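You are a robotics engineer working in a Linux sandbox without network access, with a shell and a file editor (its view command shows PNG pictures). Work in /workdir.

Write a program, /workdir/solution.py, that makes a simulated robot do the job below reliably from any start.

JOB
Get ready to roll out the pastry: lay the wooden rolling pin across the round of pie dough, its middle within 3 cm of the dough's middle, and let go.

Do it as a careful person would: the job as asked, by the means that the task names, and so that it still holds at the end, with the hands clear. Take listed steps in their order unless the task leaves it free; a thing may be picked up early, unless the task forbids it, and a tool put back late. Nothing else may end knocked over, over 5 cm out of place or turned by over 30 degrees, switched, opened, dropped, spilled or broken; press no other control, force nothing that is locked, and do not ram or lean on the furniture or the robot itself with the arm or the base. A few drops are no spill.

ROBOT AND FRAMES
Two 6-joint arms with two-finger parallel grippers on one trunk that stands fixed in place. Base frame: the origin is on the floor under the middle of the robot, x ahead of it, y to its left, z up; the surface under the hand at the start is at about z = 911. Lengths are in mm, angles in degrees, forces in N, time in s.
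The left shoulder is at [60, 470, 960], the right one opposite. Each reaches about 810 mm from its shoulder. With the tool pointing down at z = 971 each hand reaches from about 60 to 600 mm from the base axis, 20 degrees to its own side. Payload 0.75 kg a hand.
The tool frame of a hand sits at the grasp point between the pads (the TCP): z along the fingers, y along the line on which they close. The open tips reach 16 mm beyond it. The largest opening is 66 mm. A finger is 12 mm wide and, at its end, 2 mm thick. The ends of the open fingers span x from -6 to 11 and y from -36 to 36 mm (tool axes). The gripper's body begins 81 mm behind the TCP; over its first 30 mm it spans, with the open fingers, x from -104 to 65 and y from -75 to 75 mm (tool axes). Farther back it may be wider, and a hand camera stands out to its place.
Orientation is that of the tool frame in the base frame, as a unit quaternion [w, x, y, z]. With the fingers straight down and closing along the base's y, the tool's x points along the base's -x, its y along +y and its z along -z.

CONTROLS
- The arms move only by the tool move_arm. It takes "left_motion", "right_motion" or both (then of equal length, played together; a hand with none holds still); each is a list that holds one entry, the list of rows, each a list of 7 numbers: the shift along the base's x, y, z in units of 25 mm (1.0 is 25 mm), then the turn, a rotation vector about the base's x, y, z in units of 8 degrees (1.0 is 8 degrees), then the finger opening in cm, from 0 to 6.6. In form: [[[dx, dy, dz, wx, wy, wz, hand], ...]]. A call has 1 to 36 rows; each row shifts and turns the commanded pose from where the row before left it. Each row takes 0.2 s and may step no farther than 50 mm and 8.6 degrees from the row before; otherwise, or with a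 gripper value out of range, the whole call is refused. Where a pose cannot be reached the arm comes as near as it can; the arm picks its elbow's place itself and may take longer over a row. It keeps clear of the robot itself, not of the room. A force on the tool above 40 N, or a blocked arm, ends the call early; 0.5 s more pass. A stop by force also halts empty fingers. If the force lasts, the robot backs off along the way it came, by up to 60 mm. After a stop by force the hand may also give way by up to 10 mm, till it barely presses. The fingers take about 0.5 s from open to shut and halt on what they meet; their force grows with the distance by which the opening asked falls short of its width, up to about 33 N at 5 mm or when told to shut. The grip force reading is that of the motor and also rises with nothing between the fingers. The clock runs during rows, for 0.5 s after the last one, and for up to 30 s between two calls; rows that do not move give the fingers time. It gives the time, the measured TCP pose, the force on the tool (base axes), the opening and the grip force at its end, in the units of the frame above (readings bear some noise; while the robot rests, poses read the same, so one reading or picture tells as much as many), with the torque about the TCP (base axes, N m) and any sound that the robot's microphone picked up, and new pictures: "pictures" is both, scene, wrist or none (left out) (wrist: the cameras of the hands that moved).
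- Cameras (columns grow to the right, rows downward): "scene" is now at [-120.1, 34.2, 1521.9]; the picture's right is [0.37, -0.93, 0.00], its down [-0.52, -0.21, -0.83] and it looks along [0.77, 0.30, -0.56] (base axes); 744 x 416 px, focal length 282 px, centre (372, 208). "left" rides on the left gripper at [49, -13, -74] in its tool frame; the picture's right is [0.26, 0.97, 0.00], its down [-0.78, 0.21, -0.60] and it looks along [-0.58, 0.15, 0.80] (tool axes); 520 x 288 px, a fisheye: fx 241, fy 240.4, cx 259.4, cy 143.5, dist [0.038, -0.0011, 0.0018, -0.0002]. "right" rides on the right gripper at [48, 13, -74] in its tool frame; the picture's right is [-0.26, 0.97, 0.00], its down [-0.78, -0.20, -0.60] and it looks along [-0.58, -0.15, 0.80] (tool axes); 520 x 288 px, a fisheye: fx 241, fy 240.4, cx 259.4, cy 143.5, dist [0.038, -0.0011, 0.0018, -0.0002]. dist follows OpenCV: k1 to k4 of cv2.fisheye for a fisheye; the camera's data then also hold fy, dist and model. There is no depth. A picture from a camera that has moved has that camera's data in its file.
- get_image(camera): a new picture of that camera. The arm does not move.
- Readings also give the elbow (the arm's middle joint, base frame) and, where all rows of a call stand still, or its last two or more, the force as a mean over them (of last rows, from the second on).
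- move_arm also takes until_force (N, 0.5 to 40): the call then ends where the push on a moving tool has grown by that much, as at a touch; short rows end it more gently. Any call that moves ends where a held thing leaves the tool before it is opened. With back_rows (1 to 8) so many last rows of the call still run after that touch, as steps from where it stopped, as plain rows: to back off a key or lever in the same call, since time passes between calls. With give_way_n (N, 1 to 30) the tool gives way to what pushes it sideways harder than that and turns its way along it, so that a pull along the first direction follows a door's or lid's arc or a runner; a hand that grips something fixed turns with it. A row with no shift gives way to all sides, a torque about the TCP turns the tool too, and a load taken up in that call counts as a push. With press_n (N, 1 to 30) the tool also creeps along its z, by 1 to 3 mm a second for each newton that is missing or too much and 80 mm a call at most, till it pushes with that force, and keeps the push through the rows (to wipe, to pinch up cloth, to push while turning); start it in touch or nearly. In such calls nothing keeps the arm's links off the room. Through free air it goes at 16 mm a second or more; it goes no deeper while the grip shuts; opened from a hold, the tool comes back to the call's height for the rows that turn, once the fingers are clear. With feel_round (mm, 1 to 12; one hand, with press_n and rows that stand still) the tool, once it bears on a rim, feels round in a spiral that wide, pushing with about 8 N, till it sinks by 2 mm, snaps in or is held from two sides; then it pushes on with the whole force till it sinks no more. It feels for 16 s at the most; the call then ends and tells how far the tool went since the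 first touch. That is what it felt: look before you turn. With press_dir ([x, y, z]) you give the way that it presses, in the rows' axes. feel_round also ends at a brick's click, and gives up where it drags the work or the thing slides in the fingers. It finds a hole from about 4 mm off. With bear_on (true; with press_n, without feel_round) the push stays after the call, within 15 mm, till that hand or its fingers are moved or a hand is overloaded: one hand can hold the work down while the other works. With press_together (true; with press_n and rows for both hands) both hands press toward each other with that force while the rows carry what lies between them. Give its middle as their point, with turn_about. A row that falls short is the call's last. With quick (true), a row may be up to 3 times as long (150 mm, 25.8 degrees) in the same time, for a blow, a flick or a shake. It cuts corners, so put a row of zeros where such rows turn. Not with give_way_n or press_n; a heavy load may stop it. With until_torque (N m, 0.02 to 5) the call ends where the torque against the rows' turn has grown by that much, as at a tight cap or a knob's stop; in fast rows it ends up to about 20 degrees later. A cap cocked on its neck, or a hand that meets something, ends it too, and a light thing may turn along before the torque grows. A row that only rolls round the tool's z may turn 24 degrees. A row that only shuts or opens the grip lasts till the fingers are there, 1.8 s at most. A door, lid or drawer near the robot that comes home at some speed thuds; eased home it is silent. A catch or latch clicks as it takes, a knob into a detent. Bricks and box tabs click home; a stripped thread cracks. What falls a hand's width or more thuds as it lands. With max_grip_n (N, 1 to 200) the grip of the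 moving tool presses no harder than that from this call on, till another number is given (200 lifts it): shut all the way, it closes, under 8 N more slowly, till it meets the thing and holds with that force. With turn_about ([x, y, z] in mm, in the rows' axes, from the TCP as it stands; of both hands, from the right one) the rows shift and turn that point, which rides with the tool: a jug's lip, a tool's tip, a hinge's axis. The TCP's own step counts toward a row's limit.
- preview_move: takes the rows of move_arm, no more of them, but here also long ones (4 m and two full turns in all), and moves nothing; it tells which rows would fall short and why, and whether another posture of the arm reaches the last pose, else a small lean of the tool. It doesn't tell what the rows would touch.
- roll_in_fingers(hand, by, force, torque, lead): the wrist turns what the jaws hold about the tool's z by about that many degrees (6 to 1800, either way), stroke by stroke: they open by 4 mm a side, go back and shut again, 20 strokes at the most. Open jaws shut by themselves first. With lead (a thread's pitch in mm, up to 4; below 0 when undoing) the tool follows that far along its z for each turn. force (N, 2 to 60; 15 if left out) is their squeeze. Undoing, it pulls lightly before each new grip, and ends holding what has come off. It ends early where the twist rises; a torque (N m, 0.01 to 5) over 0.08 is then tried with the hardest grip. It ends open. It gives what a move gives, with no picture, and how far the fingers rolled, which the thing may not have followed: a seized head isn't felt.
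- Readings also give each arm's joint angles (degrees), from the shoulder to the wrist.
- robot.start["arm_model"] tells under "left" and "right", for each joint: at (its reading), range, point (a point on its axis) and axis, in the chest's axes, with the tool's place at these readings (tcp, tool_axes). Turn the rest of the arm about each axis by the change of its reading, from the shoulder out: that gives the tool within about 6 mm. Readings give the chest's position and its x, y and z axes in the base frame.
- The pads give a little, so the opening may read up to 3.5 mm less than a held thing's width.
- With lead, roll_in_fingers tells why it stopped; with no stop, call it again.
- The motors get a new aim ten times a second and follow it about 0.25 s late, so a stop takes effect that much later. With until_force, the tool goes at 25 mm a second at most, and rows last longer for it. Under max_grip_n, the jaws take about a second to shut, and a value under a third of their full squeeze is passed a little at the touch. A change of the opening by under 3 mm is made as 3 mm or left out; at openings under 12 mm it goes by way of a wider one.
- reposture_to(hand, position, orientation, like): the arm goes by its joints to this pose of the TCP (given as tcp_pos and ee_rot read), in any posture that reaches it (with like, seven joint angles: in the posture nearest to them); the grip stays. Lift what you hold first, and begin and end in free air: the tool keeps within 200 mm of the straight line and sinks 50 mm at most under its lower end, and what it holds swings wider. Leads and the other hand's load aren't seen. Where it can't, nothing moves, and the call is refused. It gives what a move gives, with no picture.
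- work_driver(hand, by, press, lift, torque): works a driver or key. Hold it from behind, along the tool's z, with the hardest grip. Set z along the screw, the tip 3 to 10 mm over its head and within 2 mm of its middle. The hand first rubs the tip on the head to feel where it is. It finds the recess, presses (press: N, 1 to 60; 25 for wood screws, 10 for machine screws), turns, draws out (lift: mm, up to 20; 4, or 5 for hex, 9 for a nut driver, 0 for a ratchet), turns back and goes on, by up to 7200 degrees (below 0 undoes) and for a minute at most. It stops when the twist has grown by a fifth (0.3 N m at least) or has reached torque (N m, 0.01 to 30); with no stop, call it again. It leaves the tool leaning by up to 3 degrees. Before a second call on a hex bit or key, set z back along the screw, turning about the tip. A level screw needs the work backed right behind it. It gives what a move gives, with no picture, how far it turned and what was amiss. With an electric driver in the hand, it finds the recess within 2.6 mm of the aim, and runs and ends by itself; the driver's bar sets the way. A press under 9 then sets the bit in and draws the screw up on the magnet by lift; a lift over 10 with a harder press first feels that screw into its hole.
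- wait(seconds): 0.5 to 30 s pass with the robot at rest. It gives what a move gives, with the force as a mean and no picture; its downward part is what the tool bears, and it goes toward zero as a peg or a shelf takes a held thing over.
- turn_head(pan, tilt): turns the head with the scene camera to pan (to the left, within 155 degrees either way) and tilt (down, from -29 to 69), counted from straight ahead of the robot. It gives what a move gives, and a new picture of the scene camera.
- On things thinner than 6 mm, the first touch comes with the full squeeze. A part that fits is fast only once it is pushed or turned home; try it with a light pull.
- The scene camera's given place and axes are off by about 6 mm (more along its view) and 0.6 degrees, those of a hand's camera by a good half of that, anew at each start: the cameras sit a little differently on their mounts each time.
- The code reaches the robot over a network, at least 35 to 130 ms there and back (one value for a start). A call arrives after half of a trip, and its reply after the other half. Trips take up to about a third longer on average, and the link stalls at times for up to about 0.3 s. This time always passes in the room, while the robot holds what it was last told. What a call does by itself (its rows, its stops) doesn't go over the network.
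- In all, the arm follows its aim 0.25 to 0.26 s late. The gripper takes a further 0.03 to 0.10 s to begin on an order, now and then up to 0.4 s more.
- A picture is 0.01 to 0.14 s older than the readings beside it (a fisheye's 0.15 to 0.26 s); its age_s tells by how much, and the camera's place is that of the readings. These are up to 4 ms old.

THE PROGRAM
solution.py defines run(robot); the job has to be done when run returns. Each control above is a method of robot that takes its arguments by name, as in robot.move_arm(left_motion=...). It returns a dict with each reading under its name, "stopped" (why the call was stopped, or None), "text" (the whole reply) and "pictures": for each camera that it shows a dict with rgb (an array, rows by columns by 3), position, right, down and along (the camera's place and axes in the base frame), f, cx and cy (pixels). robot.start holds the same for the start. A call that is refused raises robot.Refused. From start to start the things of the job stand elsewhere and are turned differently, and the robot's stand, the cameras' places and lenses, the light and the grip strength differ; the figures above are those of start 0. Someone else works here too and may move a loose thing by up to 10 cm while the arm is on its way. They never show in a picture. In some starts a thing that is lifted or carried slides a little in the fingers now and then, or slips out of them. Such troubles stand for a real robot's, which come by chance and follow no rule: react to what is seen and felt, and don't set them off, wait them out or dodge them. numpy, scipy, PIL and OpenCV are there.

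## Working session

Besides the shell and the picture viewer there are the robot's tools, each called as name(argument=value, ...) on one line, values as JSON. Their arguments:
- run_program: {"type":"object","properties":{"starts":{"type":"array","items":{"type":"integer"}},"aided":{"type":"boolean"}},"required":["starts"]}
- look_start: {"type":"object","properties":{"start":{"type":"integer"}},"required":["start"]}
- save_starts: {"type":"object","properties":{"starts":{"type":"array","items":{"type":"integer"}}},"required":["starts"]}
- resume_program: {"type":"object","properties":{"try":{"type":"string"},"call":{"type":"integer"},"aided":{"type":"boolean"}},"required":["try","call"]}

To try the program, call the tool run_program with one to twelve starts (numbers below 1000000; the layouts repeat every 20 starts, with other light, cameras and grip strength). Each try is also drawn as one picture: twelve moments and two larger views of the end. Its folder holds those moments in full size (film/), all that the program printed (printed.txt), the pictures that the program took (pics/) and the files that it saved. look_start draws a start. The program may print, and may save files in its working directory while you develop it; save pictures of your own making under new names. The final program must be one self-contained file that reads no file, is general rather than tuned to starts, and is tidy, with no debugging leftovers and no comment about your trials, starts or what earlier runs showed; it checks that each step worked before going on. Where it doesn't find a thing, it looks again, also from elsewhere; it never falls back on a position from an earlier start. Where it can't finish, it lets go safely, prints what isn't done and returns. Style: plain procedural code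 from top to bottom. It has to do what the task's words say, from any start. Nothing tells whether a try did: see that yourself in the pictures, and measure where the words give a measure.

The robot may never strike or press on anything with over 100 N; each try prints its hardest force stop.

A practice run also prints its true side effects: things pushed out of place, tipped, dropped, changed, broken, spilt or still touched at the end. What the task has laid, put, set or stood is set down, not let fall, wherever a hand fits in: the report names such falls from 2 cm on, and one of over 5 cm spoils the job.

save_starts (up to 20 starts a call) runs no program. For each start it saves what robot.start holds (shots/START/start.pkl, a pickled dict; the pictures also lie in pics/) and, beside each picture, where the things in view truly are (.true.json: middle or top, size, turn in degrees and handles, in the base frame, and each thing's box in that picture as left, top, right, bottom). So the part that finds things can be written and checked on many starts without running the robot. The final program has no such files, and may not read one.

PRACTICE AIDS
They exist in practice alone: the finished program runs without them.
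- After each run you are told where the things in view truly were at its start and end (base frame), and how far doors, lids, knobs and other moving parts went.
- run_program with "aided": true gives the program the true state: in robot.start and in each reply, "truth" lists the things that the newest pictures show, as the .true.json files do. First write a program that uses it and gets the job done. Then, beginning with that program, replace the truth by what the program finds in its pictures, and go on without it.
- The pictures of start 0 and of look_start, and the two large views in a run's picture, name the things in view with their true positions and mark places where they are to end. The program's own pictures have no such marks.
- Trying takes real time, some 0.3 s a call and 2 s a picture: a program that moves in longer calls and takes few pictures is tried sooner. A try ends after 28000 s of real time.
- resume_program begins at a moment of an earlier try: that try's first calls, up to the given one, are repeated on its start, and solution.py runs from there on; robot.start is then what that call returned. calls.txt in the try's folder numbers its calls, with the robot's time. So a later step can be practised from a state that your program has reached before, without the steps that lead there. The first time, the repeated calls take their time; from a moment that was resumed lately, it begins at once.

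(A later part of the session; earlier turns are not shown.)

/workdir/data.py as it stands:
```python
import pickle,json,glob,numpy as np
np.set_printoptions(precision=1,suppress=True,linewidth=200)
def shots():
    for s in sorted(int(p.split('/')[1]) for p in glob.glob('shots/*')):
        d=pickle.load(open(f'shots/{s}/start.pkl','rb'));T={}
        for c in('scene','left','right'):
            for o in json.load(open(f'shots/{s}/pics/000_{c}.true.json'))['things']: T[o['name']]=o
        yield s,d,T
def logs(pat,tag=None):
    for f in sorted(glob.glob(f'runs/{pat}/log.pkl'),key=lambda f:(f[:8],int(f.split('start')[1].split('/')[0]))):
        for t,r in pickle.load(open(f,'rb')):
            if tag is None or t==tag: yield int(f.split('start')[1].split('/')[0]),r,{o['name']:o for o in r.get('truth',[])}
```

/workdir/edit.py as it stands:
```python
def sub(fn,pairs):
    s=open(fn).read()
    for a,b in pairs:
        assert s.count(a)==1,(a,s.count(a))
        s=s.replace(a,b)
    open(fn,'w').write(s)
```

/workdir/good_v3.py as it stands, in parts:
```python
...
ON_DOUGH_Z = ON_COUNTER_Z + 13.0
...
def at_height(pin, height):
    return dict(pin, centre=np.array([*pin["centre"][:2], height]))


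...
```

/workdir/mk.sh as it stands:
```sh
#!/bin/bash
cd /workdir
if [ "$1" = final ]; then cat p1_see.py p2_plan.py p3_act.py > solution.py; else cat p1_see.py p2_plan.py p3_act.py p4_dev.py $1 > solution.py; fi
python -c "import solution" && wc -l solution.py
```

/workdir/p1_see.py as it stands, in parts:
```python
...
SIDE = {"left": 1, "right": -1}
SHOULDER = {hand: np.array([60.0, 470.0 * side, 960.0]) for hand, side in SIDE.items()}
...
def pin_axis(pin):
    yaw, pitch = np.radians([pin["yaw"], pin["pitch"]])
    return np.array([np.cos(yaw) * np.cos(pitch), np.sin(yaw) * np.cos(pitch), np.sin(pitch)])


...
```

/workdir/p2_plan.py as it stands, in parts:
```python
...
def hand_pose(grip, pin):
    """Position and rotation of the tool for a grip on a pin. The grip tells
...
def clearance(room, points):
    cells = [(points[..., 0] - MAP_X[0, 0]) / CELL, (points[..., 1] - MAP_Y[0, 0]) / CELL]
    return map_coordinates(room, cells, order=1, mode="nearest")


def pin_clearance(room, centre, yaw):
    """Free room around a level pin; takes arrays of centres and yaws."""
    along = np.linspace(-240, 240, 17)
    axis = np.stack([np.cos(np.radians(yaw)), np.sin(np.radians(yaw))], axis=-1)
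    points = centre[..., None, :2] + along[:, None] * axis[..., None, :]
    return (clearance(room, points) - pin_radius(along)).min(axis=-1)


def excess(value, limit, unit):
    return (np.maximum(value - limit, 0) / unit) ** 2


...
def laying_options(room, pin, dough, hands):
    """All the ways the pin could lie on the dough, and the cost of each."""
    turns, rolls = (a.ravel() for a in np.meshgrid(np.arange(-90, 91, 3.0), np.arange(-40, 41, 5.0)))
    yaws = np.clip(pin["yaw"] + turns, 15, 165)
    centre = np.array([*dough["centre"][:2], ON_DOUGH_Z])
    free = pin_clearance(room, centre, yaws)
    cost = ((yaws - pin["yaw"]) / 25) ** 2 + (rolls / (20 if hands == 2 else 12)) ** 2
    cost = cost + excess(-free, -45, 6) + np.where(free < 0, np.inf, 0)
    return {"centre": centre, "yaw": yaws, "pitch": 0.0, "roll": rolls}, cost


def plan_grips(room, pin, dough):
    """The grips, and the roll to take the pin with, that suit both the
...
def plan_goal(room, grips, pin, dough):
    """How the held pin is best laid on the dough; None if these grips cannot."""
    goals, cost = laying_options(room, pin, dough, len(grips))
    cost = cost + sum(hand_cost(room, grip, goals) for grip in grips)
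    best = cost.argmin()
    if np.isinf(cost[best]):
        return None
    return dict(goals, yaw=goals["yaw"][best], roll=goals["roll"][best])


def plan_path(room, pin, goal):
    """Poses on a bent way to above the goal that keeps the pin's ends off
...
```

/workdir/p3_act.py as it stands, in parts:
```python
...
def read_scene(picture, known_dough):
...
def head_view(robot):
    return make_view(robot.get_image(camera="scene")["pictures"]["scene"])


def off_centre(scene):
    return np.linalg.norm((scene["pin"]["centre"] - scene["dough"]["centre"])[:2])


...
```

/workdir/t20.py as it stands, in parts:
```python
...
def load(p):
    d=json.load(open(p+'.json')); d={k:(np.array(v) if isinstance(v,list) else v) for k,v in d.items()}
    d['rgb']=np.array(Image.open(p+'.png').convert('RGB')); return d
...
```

```bash
cd /workdir && cat p3_act.py; cat t20.py; cat t16.py; ls runs/023_start5401 runs/023_start5401/pics; cat runs/023_start5401/printed.txt
```

```text
# ---------------------------------------------------------------- moving
# "now" always holds the robot's newest reply.

def tool_pose(now, hand):
    w, x, y, z = now[hand + "_ee_rot"]
    return np.array(now[hand + "_tcp_pos"], float), Rotation.from_quat([x, y, z, w])


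def grip_poses(grips, pin, rise=0.0):
    return {grip["hand"]: hand_pose(grip, dict(pin, centre=pin["centre"] + rise * UP)) for grip in grips}


def distance_left(now, targets):
    return max(np.linalg.norm(position - tool_pose(now, hand)[0]) for hand, (position, _) in targets.items())


def move(robot, now, targets, opening, step=40.0, **options):
    """Move the hands straight to their target poses. The rows are counted from
    the readings, so each move also makes up for the lag of the one before."""
    changes = {}
    for hand, (position, rotation) in targets.items():
        here, turned = tool_pose(now, hand)
        changes[hand] = position - here, (rotation * turned.inv()).as_rotvec(degrees=True)
    length = max(max(np.linalg.norm(shift), 5 * np.linalg.norm(turn)) for shift, turn in changes.values())
    count = int(np.clip(np.ceil(length / step), 1, 36))
    for hand, (shift, turn) in changes.items():
        row = np.r_[shift / count / 25, turn / count / 8, opening / 10]
        options[hand + "_motion"] = [[row.tolist()] * count]
    now.update(robot.move_arm(**options))


def settle(robot, now, targets, opening, step=40.0, within=4.0):
    """Move till the readings show the hands at their targets; tells whether they got near."""
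    for _ in range(4):
        move(robot, now, targets, opening, step)
        pressing_down = any(now[hand + "_contact_force"][2] > 15 for hand in targets)
        if distance_left(now, targets) < within or pressing_down:
            break
    return distance_left(now, targets) < within + 10


def hold_still(robot, now, hands, opening, rows=2, **options):
    motions = {hand + "_motion": [[[0.0] * 6 + [float(opening) / 10]] * rows] for hand in hands}
    now.update(robot.move_arm(**motions, **options))


def holding(now, grips):
    """The hands whose fingers are shut on something as thick as the pin."""
    return [grip["hand"] for grip in grips if 24 < now[grip["hand"] + "_opening"] < 45]


def carry_to(robot, now, grips, pin, within):
    """Bring the held pin to a pose; tells whether it is still held and got near."""
    for _ in range(4):
        targets = grip_poses(grips, pin)
        if len(grips) == 2:
            # The hands keep their spacing, so that they never pull against each other.
            spacing = np.linalg.norm(tool_pose(now, "left")[0] - tool_pose(now, "right")[0])
            span = targets["left"][0] - targets["right"][0]
            slack = span * (spacing / np.linalg.norm(span) - 1) / 2
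            targets = {hand: (position + SIDE[hand] * slack, rotation)
                       for hand, (position, rotation) in targets.items()}
        move(robot, now, targets, 0, step=15.0)
        if len(holding(now, grips)) < len(grips):
            return False
        if distance_left(now, targets) < within:
            break
    return distance_left(now, targets) < within + 12


def set_down(robot, now, hands):
    """Lower the held pin with a light push till it sinks no more."""
    for count in range(12):
        before = {hand: tool_pose(now, hand) for hand in hands}
        hold_still(robot, now, hands, 0, rows=15, press_n=2, press_dir=[0, 0, -1])
        if count > 0 and distance_left(now, before) < 2.5:
            return


def let_go(robot, now, hands, opening):
    """Open the fingers and draw them off the pin the way they point, then upwards."""
    hold_still(robot, now, hands, opening, rows=3)
    start = {hand: tool_pose(now, hand) for hand in hands}
    for back, rise in ((0, 14), (14, 3), (30, 5), (50, 10), (70, 70)):
        targets = {hand: (position - back * rotation.apply(UP) + rise * UP, rotation)
                   for hand, (position, rotation) in start.items()}
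        move(robot, now, targets, opening, step=15.0)


# ------------------------------------------------------------- the steps
# A "scene" holds the pin, the dough and the map of the free room around them.
# A step returns what went wrong, or None.

def read_scene(picture, known_dough):
    view = make_view(picture)
    pin = find_pin(view, ON_COUNTER_Z)
    if pin is None:
        return None
    dough = known_dough and follow_dough(view, pin, known_dough) or find_dough(view, pin)
    if dough is None:
        return None
    offset = dough["centre"] - pin["centre"]
    if abs(np.cross(pin_axis(pin), offset)[2]) < DOUGH_RADIUS and np.linalg.norm(offset) < PIN_HALF:
        pin = find_pin(view, ON_DOUGH_Z) or pin
    dishes, hob = find_obstacles(view, pin, dough)
    return {"pin": pin, "dough": dough, "room": clearance_map(dishes | hob)}


def survey(robot, now, known_dough=None):
    """Take the arms out of the way and find the things: with the head camera
    at several angles, then with each hand's camera from above the counter."""
    settle(robot, now, PARKED, WIDE_OPEN, within=30.0)
    for pan, tilt in HEAD_ANGLES:
        now.update(robot.turn_head(pan=pan, tilt=tilt))
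        scene = read_scene(now["pictures"]["scene"], known_dough)
        if scene:
            return scene
    for hand, side in SIDE.items():
        lookout = np.array([300.0, 150.0 * side, 1158.0]), POINTING_DOWN
        settle(robot, now, {hand: lookout}, WIDE_OPEN, within=30.0)
        hold_still(robot, now, [hand], WIDE_OPEN, pictures="wrist")
        scene = read_scene(now["pictures"][hand], known_dough)
        settle(robot, now, PARKED, WIDE_OPEN, within=30.0)
        if scene:
            return scene
    return None


def head_view(robot):
    return make_view(robot.get_image(camera="scene")["pictures"]["scene"])


def off_centre(scene):
    return np.linalg.norm((scene["pin"]["centre"] - scene["dough"]["centre"])[:2])


def free_opening(pin):
    """Fingers that are rolled about the pin open less, to keep the lower one off the counter."""
    return np.interp(abs(pin["roll"]), [10, 25], [WIDE_OPEN, 52])


def aim_grip(now, grip, pin, lengthwise=False):
    """Correct a grip by what its hand's camera sees: across the pin and, where
    an end is in close view, lengthwise. Tells whether the pin was seen."""
    hand = grip["hand"]
    position, rotation = tool_pose(now, hand)
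    view = make_view(now["pictures"][hand])
    mount = camera_mount_error(view, position, rotation, now[hand + "_opening"])
    view["position"] = view["position"] + rotation.apply(mount)
    seen = fit_pin_from_hand(view, dict(pin, centre=pin["centre"] + grip["shift"]))
    if seen is None:
        return False
    pad, axis = position + rotation.apply(PAD), pin_axis(pin)
    skew = Rotation.from_rotvec(np.cross(axis, pin_axis(seen)))
    shift = pad + skew.inv().apply(seen["centre"] - pad) - pin["centre"]
    if not lengthwise:
        shift += ((grip["shift"] - shift) @ axis) * axis
    # One camera tells height and pitch poorly, so these corrections are bounded.
    shift[2] = np.clip(0.7 * shift[2], -8, 6)
    turn = np.clip(rotation.inv().apply(skew.as_rotvec(degrees=True)), -7, 7)
    grip.update(shift=shift, turn=Rotation.from_rotvec(turn, degrees=True))
    return True


def pin_has_moved(now, pin):
    seen = fit_pin_from_head(make_view(now["pictures"]["scene"]), pin)
    return seen is not None and (np.linalg.norm(seen["centre"] - pin["centre"]) > 20
                                 or abs(seen["yaw"] - pin["yaw"]) > 4)


def reach_for_pin(robot, now, scene, grips):
    """Bring the open fingers down around the pin in stages, with a look at each."""
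    pin, hands = scene["pin"], [grip["hand"] for grip in grips]
    opening = free_opening(pin)
    if len(grips) == 1:
        # One hand has to hit the balance point, so it first looks at the pin's end.
        over_end = [dict(grips[0], along=(PIN_HALF + 25) * SIDE[hands[0]])]
        move(robot, now, grip_poses(over_end, pin, 130), opening)
        settle(robot, now, grip_poses(over_end, pin, 80), opening, within=12.0)
        hold_still(robot, now, hands, opening, pictures="wrist")
        if not aim_grip(now, grips[0], pin, lengthwise=True):
            return "the hand's camera does not see the pin's end"
    else:
        move(robot, now, grip_poses(grips, pin, 100), opening)

    if not settle(robot, now, grip_poses(grips, pin, 58), opening, step=25.0, within=9.0):
        return "the hands do not get above the pin"
    for stage in ("above", "around"):
        hold_still(robot, now, hands, opening, pictures="both")
        if pin_has_moved(now, pin):
            return "the pin has moved"
        if not all(aim_grip(now, grip, pin) for grip in grips):
            return "a hand's camera does not see the pin"
        if stage == "above":
            settle(robot, now, grip_poses(grips, pin, 45), opening, step=15.0, within=5.0)
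            move(robot, now, grip_poses(grips, pin, 10), opening, step=10.0, until_force=15)
    return None


def lift_pin(robot, now, scene, grips):
    """Shut the fingers and lift the pin. Where it tips in a single hand, it is
    put back and taken nearer to its heavy end."""
    pin, hands = scene["pin"], [grip["hand"] for grip in grips]
    raised = at_height(pin, CARRY_Z)
    for stride in (10, 8, 6, None):
        if not settle(robot, now, grip_poses(grips, pin), free_opening(pin), step=8.0, within=3.0):
            return "the fingers do not get around the pin"
        hold_still(robot, now, hands, 44, rows=1)
        hold_still(robot, now, hands, 0, rows=3)
        if holding(now, grips) != hands:
            return "the fingers missed the pin"
        if not carry_to(robot, now, grips, raised, within=6.0):
            return "the pin did not come up with the hands"
        if len(grips) == 2 or stride is None:
            return None
        hold_still(robot, now, hands, 0, rows=5)
        pitch = fit_pin_pitch(head_view(robot), raised)
        if abs(pitch) < 4.5:
            return None
        set_down(robot, now, hands)
        hold_still(robot, now, hands, free_opening(pin), rows=3)
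        grips[0]["shift"] = grips[0]["shift"] - np.sign(pitch) * stride * pin_axis(pin)


def carry_pin(robot, now, scene, grips):
    """Carry the pin to above the dough, and follow the dough if that has been moved."""
    for _ in range(5):
        view = head_view(robot)
        seen = fit_pin_from_head(view, scene["pin"]) or scene["pin"]
        dough = follow_dough(view, seen, scene["dough"])
        if dough is None:
            return "the dough is no longer to be seen"
        scene["dough"] = dough
        if off_centre(scene) < 5:
            return None
        goal = plan_goal(scene["room"], grips, scene["pin"], dough)
        if goal is None:
            return "the dough cannot be reached with this grip"
        path = plan_path(scene["room"], scene["pin"], goal)
        for pose in path:
            if not carry_to(robot, now, grips, pose, within=5.0 if pose is path[-1] else 12.0):
                return "the pin slipped or was held up on its way"
            scene["pin"] = pose
    return "the dough keeps moving"


def lay_pin(robot, now, scene, grips):
    """Set the pin down on the dough and look before letting go: where it lies
    off the middle, it is lifted and set down again."""
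    for _ in range(3):
        problem = carry_pin(robot, now, scene, grips)
        if problem:
            return problem
        set_down(robot, now, [grip["hand"] for grip in grips])
        meant = at_height(scene["pin"], ON_DOUGH_Z)
        seen = fit_pin_from_head(head_view(robot), meant) or meant
        error, axis = seen["centre"] - meant["centre"], pin_axis(meant)
        if len(grips) == 2:
            # Two hands hide the pin's ends, so only the error across it is known.
            error -= (error @ axis) * axis
        if np.linalg.norm(error) < LET_GO_WITHIN:
            break
        scene["pin"] = dict(meant, centre=meant["centre"] + error)
        for grip in grips:
            grip["shift"] = grip["shift"] - error
    return None


def run(robot):
    now = dict(robot.start)
    problem = None
    scene = survey(robot, now)
    for _ in range(ATTEMPTS):
        if scene is None or off_centre(scene) < LEAVE_WITHIN:
            break
        plan = plan_grips(scene["room"], scene["pin"], scene["dough"])
        if plan is None:
            problem = "the arms cannot reach both the pin and the dough"
            break
        grips, scene["pin"]["roll"] = plan
        problem = (reach_for_pin(robot, now, scene, grips)
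                   or lift_pin(robot, now, scene, grips)
                   or lay_pin(robot, now, scene, grips))
        if problem:
            print("Starting over:", problem)
            if holding(now, grips):
                set_down(robot, now, holding(now, grips))
        let_go(robot, now, [grip["hand"] for grip in grips], free_opening(scene["pin"]))
        scene = survey(robot, now, scene["dough"])

    if scene is None:
        print("Not done: the rolling pin or the dough is not to be seen.")
    elif off_centre(scene) > TOLERANCE:
        print(f"Not done: the pin lies {off_centre(scene):.0f} mm from the dough's middle;",
              problem or "it did not stay where it was laid")
    else:
        print(f"The pin lies across the dough, {off_centre(scene):.0f} mm from its middle.")
import sys,json,numpy as np,cv2
from PIL import Image
import solution as S
def load(p):
    d=json.load(open(p+'.json')); d={k:(np.array(v) if isinstance(v,list) else v) for k,v in d.items()}
    d['rgb']=np.array(Image.open(p+'.png').convert('RGB')); return d
if __name__=='__main__':
    b='runs/017_start202/pics/'
    print(open(b+'002_scene.json').read())
    ims=[]
    for n in ('002','021','030','042','086','103'):
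        im=np.array(Image.open(b+n+'_scene.png').convert('RGB'))[120:260,240:460]
        ims.append(cv2.resize(im,None,fx=3,fy=3,interpolation=cv2.INTER_CUBIC))
    Image.fromarray(np.vstack([np.hstack(ims[:2]),np.hstack(ims[2:4]),np.hstack(ims[4:])])).save('v202.png')
from data import *
import os,sys
exec(open('p1_see.py').read()+open('p2_plan.py').read()+open('p3_act.py').read())
from multiprocessing import Pool
S={}
for fn in sorted(glob.glob('runs/0*_start[45]?/log.pkl')):
    if fn[5:8] in('009','014','015'): S[int(fn[14:16])%20]=fn
def one(k):
    pic=[r for t,r in pickle.load(open(S[k],'rb')) if t=='survey'][0]['pictures']['scene']
    sc=read_scene(pic,None);room,pin,d=sc['room'],sc['pin'],sc['dough']
    grips,pin['roll']=plan_grips(room,pin,d)
    name=lambda pl:'X' if pl is None else '2' if len(pl[0])==2 else pl[0][0]['hand'][0].upper()
    s=f'{k:2d} {name((grips,))} dough'
    for R in(50,100):
        s+=' '
        for a in np.radians(np.arange(0,360,45)):
            dd=dict(d,centre=d['centre']+R*np.array([np.cos(a),np.sin(a),0]))
            if clearance(room,dd['centre'][None])[0]<55 or dd['centre'][0]-pin['centre'][0]<80: s+='_';continue
            g=plan_goal(room,grips,pin,dd)
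            if g is None: s+=name(plan_grips(room,pin,dd))
            else: s+='.' if plan_path(room,pin,g)[0]['centre'][2]<980 else '^'
    s+='  pin'
    for R in(50,100):
        s+=' '
        for a in np.radians(np.arange(0,360,45)):
            pp=dict(pin,centre=pin['centre']+R*np.array([np.cos(a),np.sin(a),0]))
            if pin_clearance(room,pp['centre'],np.array([pp['yaw']]))[0]<-5 or d['centre'][0]-pp['centre'][0]<80 or pp['centre'][0]<250: s+='_';continue
            s+=name(plan_grips(room,pp,d))
    return s
for s in Pool().map(one,sorted(S)): print(s)
runs/023_start5401:
calls.txt
film
film.png
pics
printed.txt
solution.py

runs/023_start5401/pics:
000_left.json
000_left.png
000_right.json
000_right.png
000_scene.json
000_scene.png
002_scene.json
002_scene.png
Not done: the pin lies 280 mm from the dough's middle; the arms cannot reach both the pin and the dough
```

```bash
cd /workdir && cat > t30.py <<'EOF'
from t20 import *
pic=load('runs/023_start5401/pics/002_scene')
sc=S.read_scene(pic,None)
pin,d,room=sc['pin'],sc['dough'],sc['room']
print(pin,d['centre'])
goals,cost=S.laying_options(room,pin,d,1)
free=S.pin_clearance(room,goals['centre'],goals['yaw'])
print({int(y):round(f) for y,f in zip(goals['yaw'],free)})
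for hand in('left','right'):
  for along in (0,135,195):
    for lean in(0,28):
        g={"hand": hand, "along": along * S.SIDE[hand], "lean": lean,"shift": np.zeros(3), "turn": S.Rotation.identity()}
        p,r=S.hand_pose(g,goals); w=p+r.apply(S.WRIST)+35*S.UP
        reach=np.linalg.norm(w-S.SHOULDER[hand],axis=-1)
        ok=free>0
        print(hand,along,lean,reach.min().round(), reach[ok].min().round() if ok.any() else None)
im=np.dstack([np.clip(room*3,0,255)]*3).astype(np.uint8)
im[room==0]=(255,0,0)
c=lambda p:(int((p[1]+600)/2.5),int((p[0]-150)/2.5))
cv2.circle(im,c(d['centre']),24,(255,255,0),1)
a=S.pin_axis(pin)*250
cv2.line(im,c(pin['centre']-a),c(pin['centre']+a),(0,255,0),2)
im=im[::-1,::-1]
im=cv2.resize(im,(744,468))
Image.fromarray(np.vstack([pic['rgb'],im])).save('v5401.png')
EOF
python t30.py
```

```text
{'centre': array([388.65323309,  -8.97636553, 931.00000164]), 'yaw': np.float64(89.42880172474236), 'pitch': np.float64(3.77276215924907e-07)} [665.  -55.  921.5]
{15: 172, 17: 162, 20: 150, 23: 139, 26: 127, 29: 116, 32: 105, 35: 95, 38: 85, 41: 75, 44: 66, 47: 57, 50: 49, 53: 41, 56: 34, 59: 26, 62: 19, 65: 13, 68: 8, 71: 4, 74: 0, 77: -2, 80: -5, 83: -7, 86: -8, 89: -8, 92: -8, 95: -7, 98: -6, 101: -4, 104: -1, 107: 4, 110: 10, 113: 19, 116: 24, 119: 31, 122: 40, 125: 49, 128: 60, 131: 71, 134: 83, 137: 96, 140: 108, 143: 121, 146: 133, 149: 144, 152: 155, 155: 166, 158: 177, 161: 188, 164: 199, 165: 201}
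left 0 0 693.0 693.0
left 0 28 671.0 676.0
left 135 0 639.0 645.0
left 135 28 567.0 567.0
left 195 0 595.0 595.0
left 195 28 515.0 515.0
right 0 0 628.0 628.0
right 0 28 605.0 609.0
right 135 0 575.0 576.0
right 135 28 503.0 503.0
right 195 0 531.0 531.0
right 195 28 451.0 451.0
```

View /workdir/v5401.png

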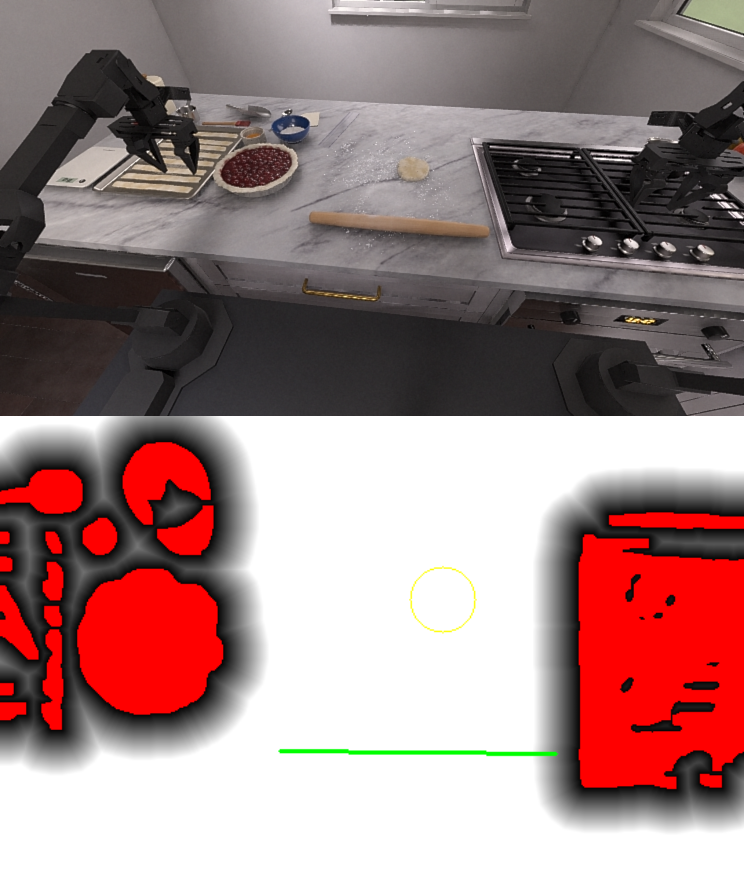

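```bash
cd /workdir && cat > t31.py <<'EOF'
from t20 import *
import glob
pic=load('runs/023_start5401/pics/002_scene')
sc=S.read_scene(pic,None)
pin,d,room=sc['pin'],sc['dough'],sc['room']
goals,cost=S.laying_options(room,pin,d,2)
free=S.pin_clearance(room,goals['centre'],goals['yaw'])
R={}
for hand in('left','right'):
    g={"hand": hand, "along": 195 * S.SIDE[hand], "lean": 28,"shift": np.zeros(3), "turn": S.Rotation.identity()}
    p,r=S.hand_pose(g,goals); w=p+r.apply(S.WRIST)+35*S.UP
    R[hand]=np.linalg.norm(w-S.SHOULDER[hand],axis=-1)
m=np.maximum(R['left'],R['right'])
for y in np.unique(goals['yaw']):
    k=goals['yaw']==y
    if 55<y<125:
        i=np.where(k)[0][m[k].argmin()]
        print(round(y),round(free[i]),goals['roll'][i],R['left'][i].round(),R['right'][i].round())
EOF
python t31.py; ls -d runs/*start{1,21,41,61,201,301,14,34,54,214,123314} 2>/dev/null; cat shots/1/pics/*scene.true.json | python -c "
import json,sys
for t in json.load(sys.stdin) if True else 0: print(t)" | cut -c1-260
```

```text
56 34 -40.0 720.0 451.0
59 26 -40.0 705.0 452.0
62 19 -40.0 689.0 454.0
65 13 -40.0 674.0 457.0
68 8 -40.0 659.0 462.0
71 4 -40.0 644.0 468.0
74 0 -40.0 630.0 475.0
77 -2 -40.0 616.0 484.0
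80 -5 -40.0 603.0 493.0
83 -7 -40.0 590.0 503.0
86 -8 -40.0 579.0 515.0
89 -8 -40.0 567.0 527.0
92 -8 -40.0 557.0 539.0
95 -7 -40.0 548.0 553.0
98 -6 -40.0 540.0 566.0
101 -4 -40.0 533.0 581.0
104 -1 -40.0 526.0 595.0
107 4 -40.0 522.0 611.0
110 10 -40.0 518.0 626.0
113 19 -40.0 516.0 641.0
116 24 -40.0 515.0 657.0
119 31 -40.0 515.0 673.0
122 40 -40.0 517.0 689.0
runs/003_start14
runs/004_start1
runs/004_start14
runs/005_start14
runs/006_start21
runs/014_start41
runs/015_start54
runs/016_start61
runs/017_start201
runs/018_start214
runs/021_start301
runs/022_start123314
time_s
things
```

```bash
cd /workdir && python - <<'EOF'
import json,glob
for k in (1,7,14):
    f=glob.glob(f'shots/{k}/pics/*scene.true.json')[0]
    print(k)
    for t in json.load(open(f))['things']: print('  ',str(t)[:330])
EOF
cat data.py; ls runs/021_start301/pics | tail -8; cat runs/021_start301/printed.txt
```

```text
1
   {'name': 'rolling pin', 'centre': [391.0, -6.0, 931.0], 'size': [500.0, 41.0, 41.0], 'yaw': -90.0, 'tilt': 0, 'foot_top_z': [910.0, 951.0], 'box': [348, 222, 551, 272]}
   {'name': 'pie dough', 'centre': [669.0, -50.0, 918.0], 'corners': [[711.0, -96.0, 915.0], [711.0, -6.0, 918.0], [613.0, -11.0, 915.0], [622.0, -87.0, 914.0]], 'top_z': 927.0, 'box': [446, 173, 483, 201]}
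   {'name': 'baking unit top drawer', 'centre': [481.0, 140.0, 744.0], 'handles': [[241.0, 140.0, 771.0]], 'moves': 'slides', 'axis': [-1.0, 0.0, 0.0], 'now': 0.0, 'shut_open': [0.0, 420.0], 'box': [232, 257, 558, 359]}
7
   {'name': 'rolling pin', 'centre': [300.0, 161.0, 931.0], 'size': [500.0, 41.0, 41.0], 'yaw': -90.0, 'tilt': 0, 'foot_top_z': [910.0, 951.0], 'box': [323, 182, 518, 268]}
   {'name': 'pie dough', 'centre': [599.0, 116.0, 918.0], 'corners': [[641.0, 70.0, 915.0], [641.0, 159.0, 918.0], [543.0, 155.0, 915.0], [548.0, 84.0, 918.0]], 'top_z': 927.0, 'box': [442, 144, 483, 175]}
   {'name': 'front left hob knob', 'centre': [388.0, -328.0, 924.0], 'handles': [[388.0, -328.0, 929.0]], 'moves': 'turns', 'axis': [0.0, 0.0, 1.0], 'pivot': [388.0, -328.0, 912.0], 'now': 0.0, 'shut_open': [0.0, 180.0], 'box': [625, 268, 652, 288]}
   {'name': 'oven mode dial', 'centre': [224.0, -262.0, 817.0], 'handles': [[221.0, -262.0, 817.0]], 'moves': 'turns', 'axis': [1.0, 0.0, 0.0], 'pivot': [235.0, -262.0, 817.0], 'now': 0.0, 'shut_open': [0.0, 270.0], 'box': [562, 340, 586, 359]}
   {'name': 'back left hob knob', 'centre': [388.0, -418.0, 924.0], 'handles': [[388.0, -418.0, 929.0]], 'moves': 'turns', 'axis': [0.0, 0.0, 1.0], 'pivot': [388.0, -418.0, 912.0], 'now': 0.0, 'shut_open': [0.0, 180.0], 'box': [674, 286, 705, 307]}
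   {'name': 'cherry pie', 'centre': [435.0, 631.0, 939.0], 'size': [266.0, 266.0, 44.0], 'yaw': -90.0, 'tilt': 0, 'foot_top_z': [917.0, 961.0], 'box': [243, 106, 332, 158]}
   {'name': 'hob grate', 'centre': [624.0, -284.0, 931.0], 'size': [352.0, 411.0, 38.0], 'yaw': -90.0, 'tilt': 0, 'foot_top_z': [912.0, 950.0], 'box': [535, 139, 722, 291]}
   {'name': 'white pie dish', 'centre': [435.0, 631.0, 932.0], 'size': [252.0, 254.0, 45.0], 'yaw': -90.0, 'tilt': 0, 'foot_top_z': [910.0, 955.0], 'box': [261, 142, 325, 164]}
14
   {'name': 'rolling pin', 'centre': [398.0, -40.0, 931.0], 'size': [500.0, 41.0, 41.0], 'yaw': -90.0, 'tilt': 0, 'foot_top_z': [910.0, 951.0], 'box': [265, 272, 436, 304]}
   {'name': 'pie dough', 'centre': [674.0, -56.0, 918.0], 'corners': [[721.0, -97.0, 915.0], [710.0, -8.0, 918.0], [613.0, -25.0, 915.0], [627.0, -95.0, 918.0]], 'top_z': 927.0, 'box': [337, 223, 367, 247]}
   {'name': 'cherry pie', 'centre': [485.0, 387.0, 939.0], 'size': [266.0, 266.0, 44.0], 'yaw': -90.0, 'tilt': 0, 'foot_top_z': [917.0, 961.0], 'box': [151, 251, 256, 318]}
   {'name': 'white pie dish', 'centre': [485.0, 387.0, 932.0], 'size': [252.0, 254.0, 45.0], 'yaw': -90.0, 'tilt': 0, 'foot_top_z': [910.0, 955.0], 'box': [182, 288, 246, 318]}
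   {'name': 'baking unit top drawer', 'centre': [531.0, 90.0, 744.0], 'handles': [[291.0, 90.0, 771.0]], 'moves': 'slides', 'axis': [-1.0, 0.0, 0.0], 'now': 0.0, 'shut_open': [0.0, 420.0], 'box': [144, 314, 456, 387]}
import pickle,json,glob,numpy as np
np.set_printoptions(precision=1,suppress=True,linewidth=200)
def shots():
    for s in sorted(int(p.split('/')[1]) for p in glob.glob('shots/*')):
        d=pickle.load(open(f'shots/{s}/start.pkl','rb'));T={}
        for c in('scene','left','right'):
            for o in json.load(open(f'shots/{s}/pics/000_{c}.true.json'))['things']: T[o['name']]=o
        yield s,d,T
def logs(pat,tag=None):
    for f in sorted(glob.glob(f'runs/{pat}/log.pkl'),key=lambda f:(f[:8],int(f.split('start')[1].split('/')[0]))):
        for t,r in pickle.load(open(f,'rb')):
            if tag is None or t==tag: yield int(f.split('start')[1].split('/')[0]),r,{o['name']:o for o in r.get('truth',[])}
015_scene.json
015_scene.png
024_scene.json
024_scene.png
028_scene.json
028_scene.png
039_scene.json
039_scene.png
The pin lies across the dough, 5 mm from its middle.
```

View /workdir/runs/021_start301/film.png

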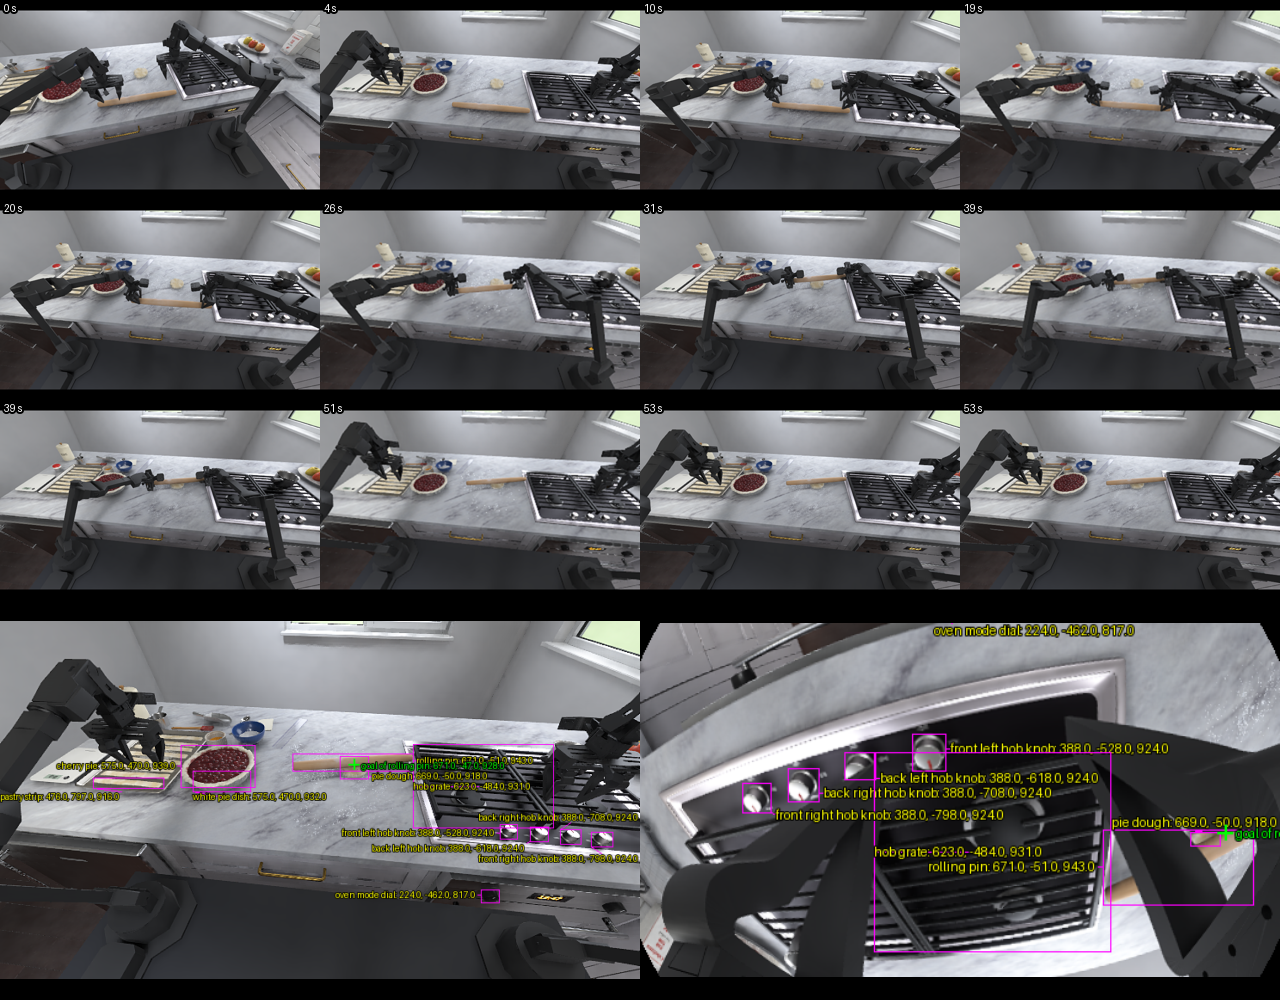

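```bash
cd /workdir && cat sm.py; cat p4_dev.py; python sm.py '020*' | cut -c1-220; python sm.py '016*' | cut -c1-220; python sm.py '015*' | cut -c1-220; nproc
```

```text
import sys,glob,pickle,numpy as np
from lib_exp import pose,thing,reach
f=lambda a,p=0:'['+' '.join('%.*f'%(p,x) for x in a)+']'
for fn in sorted(glob.glob(f'runs/{sys.argv[1]}/log.pkl'),key=lambda f:(f[:8],int(f.split('start')[1].split('/')[0]))):
    L=pickle.load(open(fn,'rb'));s=fn.split('/')[1];last=None;lg=None
    for i,(t,r) in enumerate(L):
        g=r['_loc'].get('grips')
        if g:
            d=' '.join(f"{x['hand'][0]}{abs(x['along']):.0f}/{x['lean']}" for x in g)
            if d!=lg: s+=' <'+d+'>';lg=d
        if r.get('stopped'): s+=f" #{i}STOP:{r['stopped'][:40]}"
        a=thing(r,'rolling pin');b=thing(r,'pie dough')
        if a and b and r.get('pictures'):
            v=np.r_[a['centre'],b['centre'][:2]]
            if last is None or np.abs(v-last).max()>1.5:
                s+=f" {i}{t[0]}:{f(v[:2]-v[3:])}z{v[2]:.0f}"
                if last is not None and np.abs(v-last)[3:].max()>3: s+='D'+f((v-last)[3:])
                last=v
    print(s,'yaw',a and a['yaw']%180)


# ---- DEV LOGGING
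import pickle, sys, copy, traceback
_run = run
LOG = []
class _R:
    def __init__(s, r): s.r = r; s.start = r.start; s.Refused = r.Refused
    def __getattr__(s, n):
        f = getattr(s.r, n)
        def g(**k):
            fr = sys._getframe(1); names = []; loc = {}
            while fr and fr.f_code.co_name != '_dev':
                names.append(fr.f_code.co_name)
                for key in ('targets', 'grips', 'pin'):
                    if key in fr.f_locals and key not in loc: loc[key] = copy.deepcopy(fr.f_locals[key])
                if fr.f_locals.get('scene') and 'scene' not in loc:
                    loc['scene'] = copy.deepcopy({a: b for a, b in fr.f_locals['scene'].items() if a in ('pin', 'dough')})
                fr = fr.f_back
            if n == 'move_arm' and 'let_go' in names and 'hold_still' in names: k['pictures'] = 'scene'
            out = f(**k)
            LOG.append(('/'.join(names[::-1][1:]), dict(out, _call=n, _args=k, _loc=loc)))
            return out
        return g
def _dev(robot):
    LOG.append(('start', dict(robot.start, _call='start', _args={}, _loc={})))
    try:
        _run(_R(robot))
    finally:
        pickle.dump(LOG, open('log.pkl', 'wb'))
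run = _dev
020_start49 0s:[-236 59]z931 <l135/0 r195/20> 16r:[-234 58]z973 20r:[-150 45]z966 28r:[-146 45]z931 51r:[-145 44]z970 58r:[6 -1]z973 62r:[10 1]z945 75r:[-23 85]z931 <l0/0> 100r:[-22 88]z968 106r:[-2 3]z968 109r:[-2 3]z94
020_start51 0s:[-119 -133]z931 <l0/20> 20r:[-118 -132]z973 28r:[-8 -1]z973 31r:[-8 -1]z946 yaw 138.0
020_start53 0s:[-139 97]z931 <l195/0 r195/0> <l195/0 r165/0> 27r:[-138 97]z971 34r:[1 -4]z969 38r:[4 -3]z945 yaw 66.0
020_start60 0s:[-171 18]z931 <l135/0 r195/28> 15r:[-169 18]z975 22r:[-24 21]z965 26r:[-19 22]z945 32r:[-10 -10]z966 36r:[-8 -11]z943 yaw 74.0
020_start66 0s:[-221 34]z931 <l195/0 r195/10> 15r:[-220 34]z972 21r:[-1 -67]z969 25r:[3 -68]z942 34r:[-6 6]z971 38r:[-5 4]z942 yaw 90.0
020_start68 0s:[-162 -95]z931 <l135/0 r165/28> 15r:[-160 -94]z971 23r:[-24 28]z972 27r:[-20 28]z944 34r:[-1 -5]z972 38r:[0 -4]z941 yaw 73.0
020_start202 0s:[-161 -100]z931 <l0/28> 19r:[-161 -103]z975 27r:[-9 34]z970 31r:[-8 34]z946 37r:[-4 -1]z970 41r:[-1 -2]z946 yaw 138.0
016_start60 0s:[-171 18]z931 <l135/0 r195/28> 15r:[-169 18]z974 19r:[-109 12]z958 25r:[-102 13]z930 <l195/0 r195/28> 47r:[-101 11]z971 53r:[1 -6]z966 57r:[3 -7]z943 yaw 76.0
016_start61 0s:[-278 44]z931 <l195/20 r195/10> 15r:[-278 44]z972 19r:[-219 55]z931 40r:[-219 54]z974 50r:[-3 -4]z971 53r:[-4 -5]z944 yaw 102.0
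016_start62 0s:[-161 -100]z931 <l0/28> 18r:[-159 -101]z976 23r:[-129 -79]z931 46r:[-127 -78]z972 54r:[7 7]z968 57r:[11 6]z945 yaw 138.0
016_start63 0s:[-149 -28]z931 <l195/0 r165/10> <l195/0 r195/0> 25r:[-147 -27]z972 31r:[3 1]z971 35r:[4 2]z945 yaw 67.0
016_start64 0s:[-152 -7]z931 <l195/0 r165/0> 18r:[-151 -7]z975 27r:[1 -3]z972 31r:[0 -2]z945 yaw 84.0
016_start65 0s:[-163 -133]z931 <l0/28> 18r:[-162 -134]z969 31r:[-160 -135]z966 40r:[8 8]z968 43r:[12 8]z944 68r:[13 7]z967 81r:[15 5]z970 85r:[-1 0]z973 88r:[-2 1]z944 yaw 141.0
016_start66 0s:[-221 34]z931 <l195/0 r195/10> 15r:[-220 34]z971 21r:[-29 27]z968 24r:[-25 29]z943 <l195/20 r195/28> 44r:[-25 29]z965 48r:[2 9]z968 52r:[3 8]z941 yaw 88.0
016_start68 0s:[-162 -95]z931 <l135/0 r165/28> 15r:[-159 -94]z973 23r:[-24 27]z971 27r:[-22 30]z942 35r:[-24 31]z942 <l0/28> #45STOP:stopped in row 2 (left hand): the force  55r:[-22 32]z968 63r:[13 13]z968 67r:[14 13]z9
015_start43 <l195/0 r195/0> yaw None
015_start46 <l195/0 r195/10> yaw None
015_start47 <l0/28> yaw None
015_start54 <l195/28 r195/10> yaw None
015_start55 <l135/0 r195/10> yaw None
015_start56 <l165/0 r195/20> yaw None
015_start57 <l135/0 r195/20> yaw None
015_start58 <l135/0 r195/28> yaw None
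015_start59 <l135/0 r195/28> yaw None
2
```

```bash
cd /workdir && cat edit.py && python - <<'EOF'
from edit import sub
sub('p2_plan.py',[
('''    """All the ways the pin could lie on the dough, and the cost of each."""
    turns, rolls = (a.ravel() for a in np.meshgrid(np.arange(-90, 91, 3.0), np.arange(-40, 41, 5.0)))
    yaws = np.clip(pin["yaw"] + turns, 15, 165)
    centre = np.array([*dough["centre"][:2], ON_DOUGH_Z])
    free = pin_clearance(room, centre, yaws)
    cost = ((yaws - pin["yaw"]) / 25) ** 2 + (rolls / (20 if hands == 2 else 12)) ** 2
    cost = cost + excess(-free, -45, 6) + np.where(free < 0, np.inf, 0)
    return {"centre": centre, "yaw": yaws, "pitch": 0.0, "roll": rolls}, cost
''','''    """All the ways the pin could lie on the dough, and the cost of each. Lying
    a little off the middle pays only where room or reach is short."""
    ring = [(np.cos(angle), np.sin(angle), 0) for angle in np.radians(np.arange(0, 360, 45))]
    offsets = np.vstack([np.zeros(3), 8 * np.array(ring), 16 * np.array(ring)])
    grid = np.meshgrid(np.arange(-90, 91, 3.0), np.arange(-40, 41, 5.0), np.arange(len(offsets)))
    turns, rolls, offsets = grid[0].ravel(), grid[1].ravel(), offsets[grid[2].ravel()]
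    yaws = np.clip(pin["yaw"] + turns, 15, 165)
    centres = at_height(dough, ON_DOUGH_Z)["centre"] + offsets
    free = pin_clearance(room, centres, yaws)
    cost = ((yaws - pin["yaw"]) / 25) ** 2 + (rolls / (20 if hands == 2 else 12)) ** 2
    cost = cost + (np.linalg.norm(offsets, axis=1) / 2.2) ** 2
    cost = cost + excess(-free, -45, 6) + np.where(free < 0, np.inf, 0)
    return {"centre": centres, "yaw": yaws, "pitch": 0.0, "roll": rolls}, cost
'''),
('''    return dict(goals, yaw=goals["yaw"][best], roll=goals["roll"][best])
''','''    return dict(goals, **{name: goals[name][best] for name in ("centre", "yaw", "roll")})
'''),
])
sub('p3_act.py',[
('''    for _ in range(5):
        view = head_view(robot)
''','''    for count in range(5):
        view = head_view(robot)
'''),
('''        scene["dough"] = dough
        if off_centre(scene) < 5:
            return None
''','''        if count > 0 and np.linalg.norm(dough["centre"] - scene["dough"]["centre"]) < 5:
            return None
        scene["dough"] = dough
'''),
])
EOF
./mk.sh final
cat > t32.py <<'EOF'
from t20 import *
import glob,time,sys
import good_v3 as O
from multiprocessing import Pool
def one(fn):
    pic=load(fn[:-4]); k=int(fn.split('start')[1].split('/')[0])
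    sc=S.read_scene(pic,None)
    if sc is None: return k%20,f'{k} none'
    pin,d,room=sc['pin'],sc['dough'],sc['room']; s=f'{k%20:2d} {k:7d}'
    for M in (O,S):
        t=time.time();pl=M.plan_grips(room,pin,d);t=time.time()-t
        if pl is None: s+=' | X';continue
        g,r=pl; p=dict(pin,roll=r); goal=M.plan_goal(room,g,p,d)
        s+=' | '+' '.join(f"{x['hand'][0]}{abs(x['along'])}/{x['lean']}" for x in g)+f" y{goal['yaw']:.0f} r{goal['roll']:.0f} off{(goal['centre']-d['centre'])[:2].round()} free{S.pin_clearance(room,goal['centre'],np.array([goal['yaw']]))[0]:.0f}"+('' if M.plan_path(room,p,goal)[0]['centre'][2]<980 else ' HIGH')
    return k%20,s+f' {t:.1f}s'
if __name__=='__main__':
    fs=[f for p in sys.argv[1:] for f in glob.glob(f'runs/{p}/pics/002_scene.png')]
    for k,s in sorted(Pool().map(one,fs)): print(s)
EOF
python t32.py '02[123]*' 017_start201 018_start214
```

```text
def sub(fn,pairs):
    s=open(fn).read()
    for a,b in pairs:
        assert s.count(a)==1,(a,s.count(a))
        s=s.replace(a,b)
    open(fn,'w').write(s)
765 solution.py
 0     300 | l195/0 r195/20 y75 r-25 off[0. 0.] free77 | l195/0 r195/20 y75 r-25 off[0. 0.] free77 2.6s
 0    4400 | l135/0 r195/28 y77 r-30 off[0. 0.] free83 | l135/0 r195/28 y77 r-30 off[0. 0.] free83 2.8s
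 1     201 | l195/28 r195/10 y106 r-40 off[0. 0.] free3 | l195/28 r195/10 y103 r-40 off[0. 8.] free8 2.7s
 1     301 | l195/20 r195/10 y105 r-40 off[0. 0.] free5 | l195/28 r195/10 y96 r-40 off[0. 8.] free7 2.9s
 1    5401 | X | l195/20 r195/0 y107 r-40 off[-6.  6.] free8 2.5s
 2     302 | l0/28 y138 r-10 off[0. 0.] free44 | l0/28 y138 r-10 off[0. 0.] free44 2.9s
 2    6402 | l0/28 y137 r-5 off[0. 0.] free46 | l0/28 y137 r-5 off[0. 0.] free46 2.5s
 3     303 | l165/0 r195/0 y69 r-5 off[0. 0.] free47 | l165/0 r195/0 y69 r-5 off[0. 0.] free47 2.8s
 3    7403 | l135/0 r195/0 y67 r-10 off[0. 0.] free44 | l135/0 r195/0 y67 r-10 off[0. 0.] free44 2.6s
 4     304 | l195/0 r195/10 y75 r-15 off[0. 0.] free42 | l195/0 r195/10 y75 r-15 off[0. 0.] free42 2.6s
 4    8404 | l195/0 r195/10 y76 r-10 off[0. 0.] free51 | l195/0 r195/10 y76 r-10 off[0. 0.] free51 2.7s
 5     305 | l0/28 y140 r-5 off[0. 0.] free49 | l0/28 y140 r-5 off[0. 0.] free49 2.8s
 5    9405 | l0/28 y138 r-5 off[0. 0.] free44 | l0/28 y138 r-5 off[0. 0.] free44 2.5s
 6     306 | l195/0 r195/10 y87 r-25 off[0. 0.] free47 | l195/0 r195/10 y87 r-25 off[0. 0.] free47 2.6s
 6   10406 | l195/0 r195/10 y87 r-20 off[0. 0.] free59 | l195/0 r195/10 y87 r-20 off[0. 0.] free59 3.0s
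 7     307 | l135/0 r195/28 y45 r-40 off[0. 0.] free37 | l135/0 r195/28 y45 r-40 off[0. 0.] free37 2.9s
 7   11407 | l135/0 r195/28 y48 r-40 off[0. 0.] free35 | l135/0 r195/28 y48 r-40 off[0. 0.] free35 2.8s
 8     308 | l135/0 r195/28 y75 r-40 off[0. 0.] free55 | l135/0 r195/28 y75 r-40 off[0. 0.] free55 2.8s
 8   12408 | l135/0 r165/28 y75 r-40 off[0. 0.] free50 | l135/0 r165/28 y75 r-40 off[0. 0.] free50 2.5s
 9     309 | l135/0 r195/20 y51 r-40 off[0. 0.] free43 | l135/0 r195/20 y51 r-40 off[0. 0.] free43 2.6s
 9   13409 | l135/0 r195/20 y55 r-40 off[0. 0.] free41 | l135/0 r195/20 y55 r-40 off[0. 0.] free41 2.6s
10    7310 | l195/0 r195/20 y84 r-25 off[0. 0.] free45 | l195/0 r195/20 y84 r-25 off[0. 0.] free45 3.0s
11   15311 | l0/20 y138 r0 off[0. 0.] free45 | l0/20 y138 r0 off[0. 0.] free45 2.8s
12   48312 | l135/0 r195/28 y52 r-30 off[0. 0.] free37 | l135/0 r195/28 y52 r-30 off[0. 0.] free37 3.0s
13   90313 | l195/0 r195/0 y71 r-10 off[0. 0.] free42 | l195/0 r195/0 y71 r-10 off[0. 0.] free42 3.0s
14     214 | l195/28 r195/10 y96 r-40 off[0. 0.] free36 | l195/28 r195/10 y96 r-40 off[0. 0.] free36 2.6s
14  123314 | l195/28 r195/10 y95 r-40 off[0. 0.] free38 | l195/28 r195/10 y95 r-40 off[0. 0.] free38 2.8s
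15  250315 | l135/0 r195/10 y78 r-10 off[0. 0.] free82 | l135/0 r195/10 y78 r-10 off[0. 0.] free82 2.8s
16  377316 | l135/0 r195/20 y78 r-20 off[0. 0.] free67 | l135/0 r195/20 y78 r-20 off[0. 0.] free67 2.6s
17  504317 | l135/0 r195/28 y75 r-5 off[0. 0.] free87 | l135/0 r195/28 y75 r-5 off[0. 0.] free87 2.6s
18  731318 | l135/0 r195/20 y49 r-40 off[0. 0.] free31 | l135/0 r195/20 y49 r-40 off[0. 0.] free31 2.6s
19  968319 | l135/0 r195/28 y75 r-40 off[0. 0.] free48 | l135/0 r195/28 y75 r-40 off[0. 0.] free48 2.5s
```

```bash
cd /workdir && cat > t33.py <<'EOF'
from t20 import *
import glob,time,sys
from multiprocessing import Pool
def one(fn):
    pic=load(fn[:-4]); k=int(fn.split('start')[1].split('/')[0])
    sc=S.read_scene(pic,None)
    pin,d,room=sc['pin'],sc['dough'],sc['room']; s=f'{k%20:2d} {k:7d} {d["centre"][:2]}'
    g,r=S.plan_grips(room,pin,d); p=dict(pin,roll=r)
    name=lambda pl:'X' if pl is None else '2' if len(pl[0])==2 else pl[0][0]['hand'][0].upper()
    for R in(15,30,60,100):
        s+=' '
        for a in np.radians(np.arange(0,360,45)):
            dd=dict(d,centre=d['centre']+R*np.array([np.cos(a),np.sin(a),0]))
            if S.clearance(room,dd['centre'][None])[0]<55 or dd['centre'][0]-pin['centre'][0]<80: s+='_';continue
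            goal=S.plan_goal(room,g,p,dd)
            if goal is None: s+=name(S.plan_grips(room,pin,dd))
            else: s+='.,;'[int(round(np.linalg.norm((goal['centre']-dd['centre'])[:2])/8))]
    return k%20,s
if __name__=='__main__':
    fs=[f for p in sys.argv[1:] for f in glob.glob(f'runs/{p}/pics/002_scene.png')]
    for k,s in sorted(Pool().map(one,fs)): print(s)
EOF
python t33.py '02[23]*' 017_start201
```

```text
 0    4400 [575.  127.5] ........ ........ ........ .,.._..,
 1     201 [667.5 -55. ] ,,.,,,;; ,....;XX 2....RRX XX...RRX
 1    5401 [665. -55.] ,,..,,;; ,...,;RX 2;...RRX XX...RRX
 2    6402 [582.5 180. ] ........ ........ ........ ...._...
 3    7403 [445.   87.5] ........ ........ ........ ...___..
 4    8404 [487.5  90. ] ........ ........ ........ ..,._...
 5    9405 [587.5 205. ] ........ ........ ........ ...._...
 6   10406 [540.   27.5] ........ ........ ........ ........
 7   11407 [600.  117.5] ........ ......,, ,.....LL ;;...,LX
 8   12408 [587.5 180. ] ........ .,,..... LLL..... LLL,_...
 9   13409 [570.  95.] ........ ........ ......,, ,.....LX
10    7310 [572.5  72.5] ........ ........ ........ ......;;
11   15311 [552.5 257.5] ........ ........ ...___.. ...___..
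12   48312 [527.5 175. ] ........ ..,..... .;;..... .LL,....
13   90313 [437.5  30. ] ........ ........ ...._... ...___..
14  123314 [652.5 -52.5] ........ ........ ,.....,, X;,...RX
15  250315 [462.5 105. ] ........ ........ ...___.. ..,___..
16  377316 [530. 110.] ........ ........ ........ ..,.....
17  504317 [447.5 192.5] ........ ........ ...._... ...___..
18  731318 [557.5  12.5] ......,, ,.....,, ;.....LX X..._.XX
19  968319 [637.5 165. ] ........ .,...... ;LL..... XLL,...;
```

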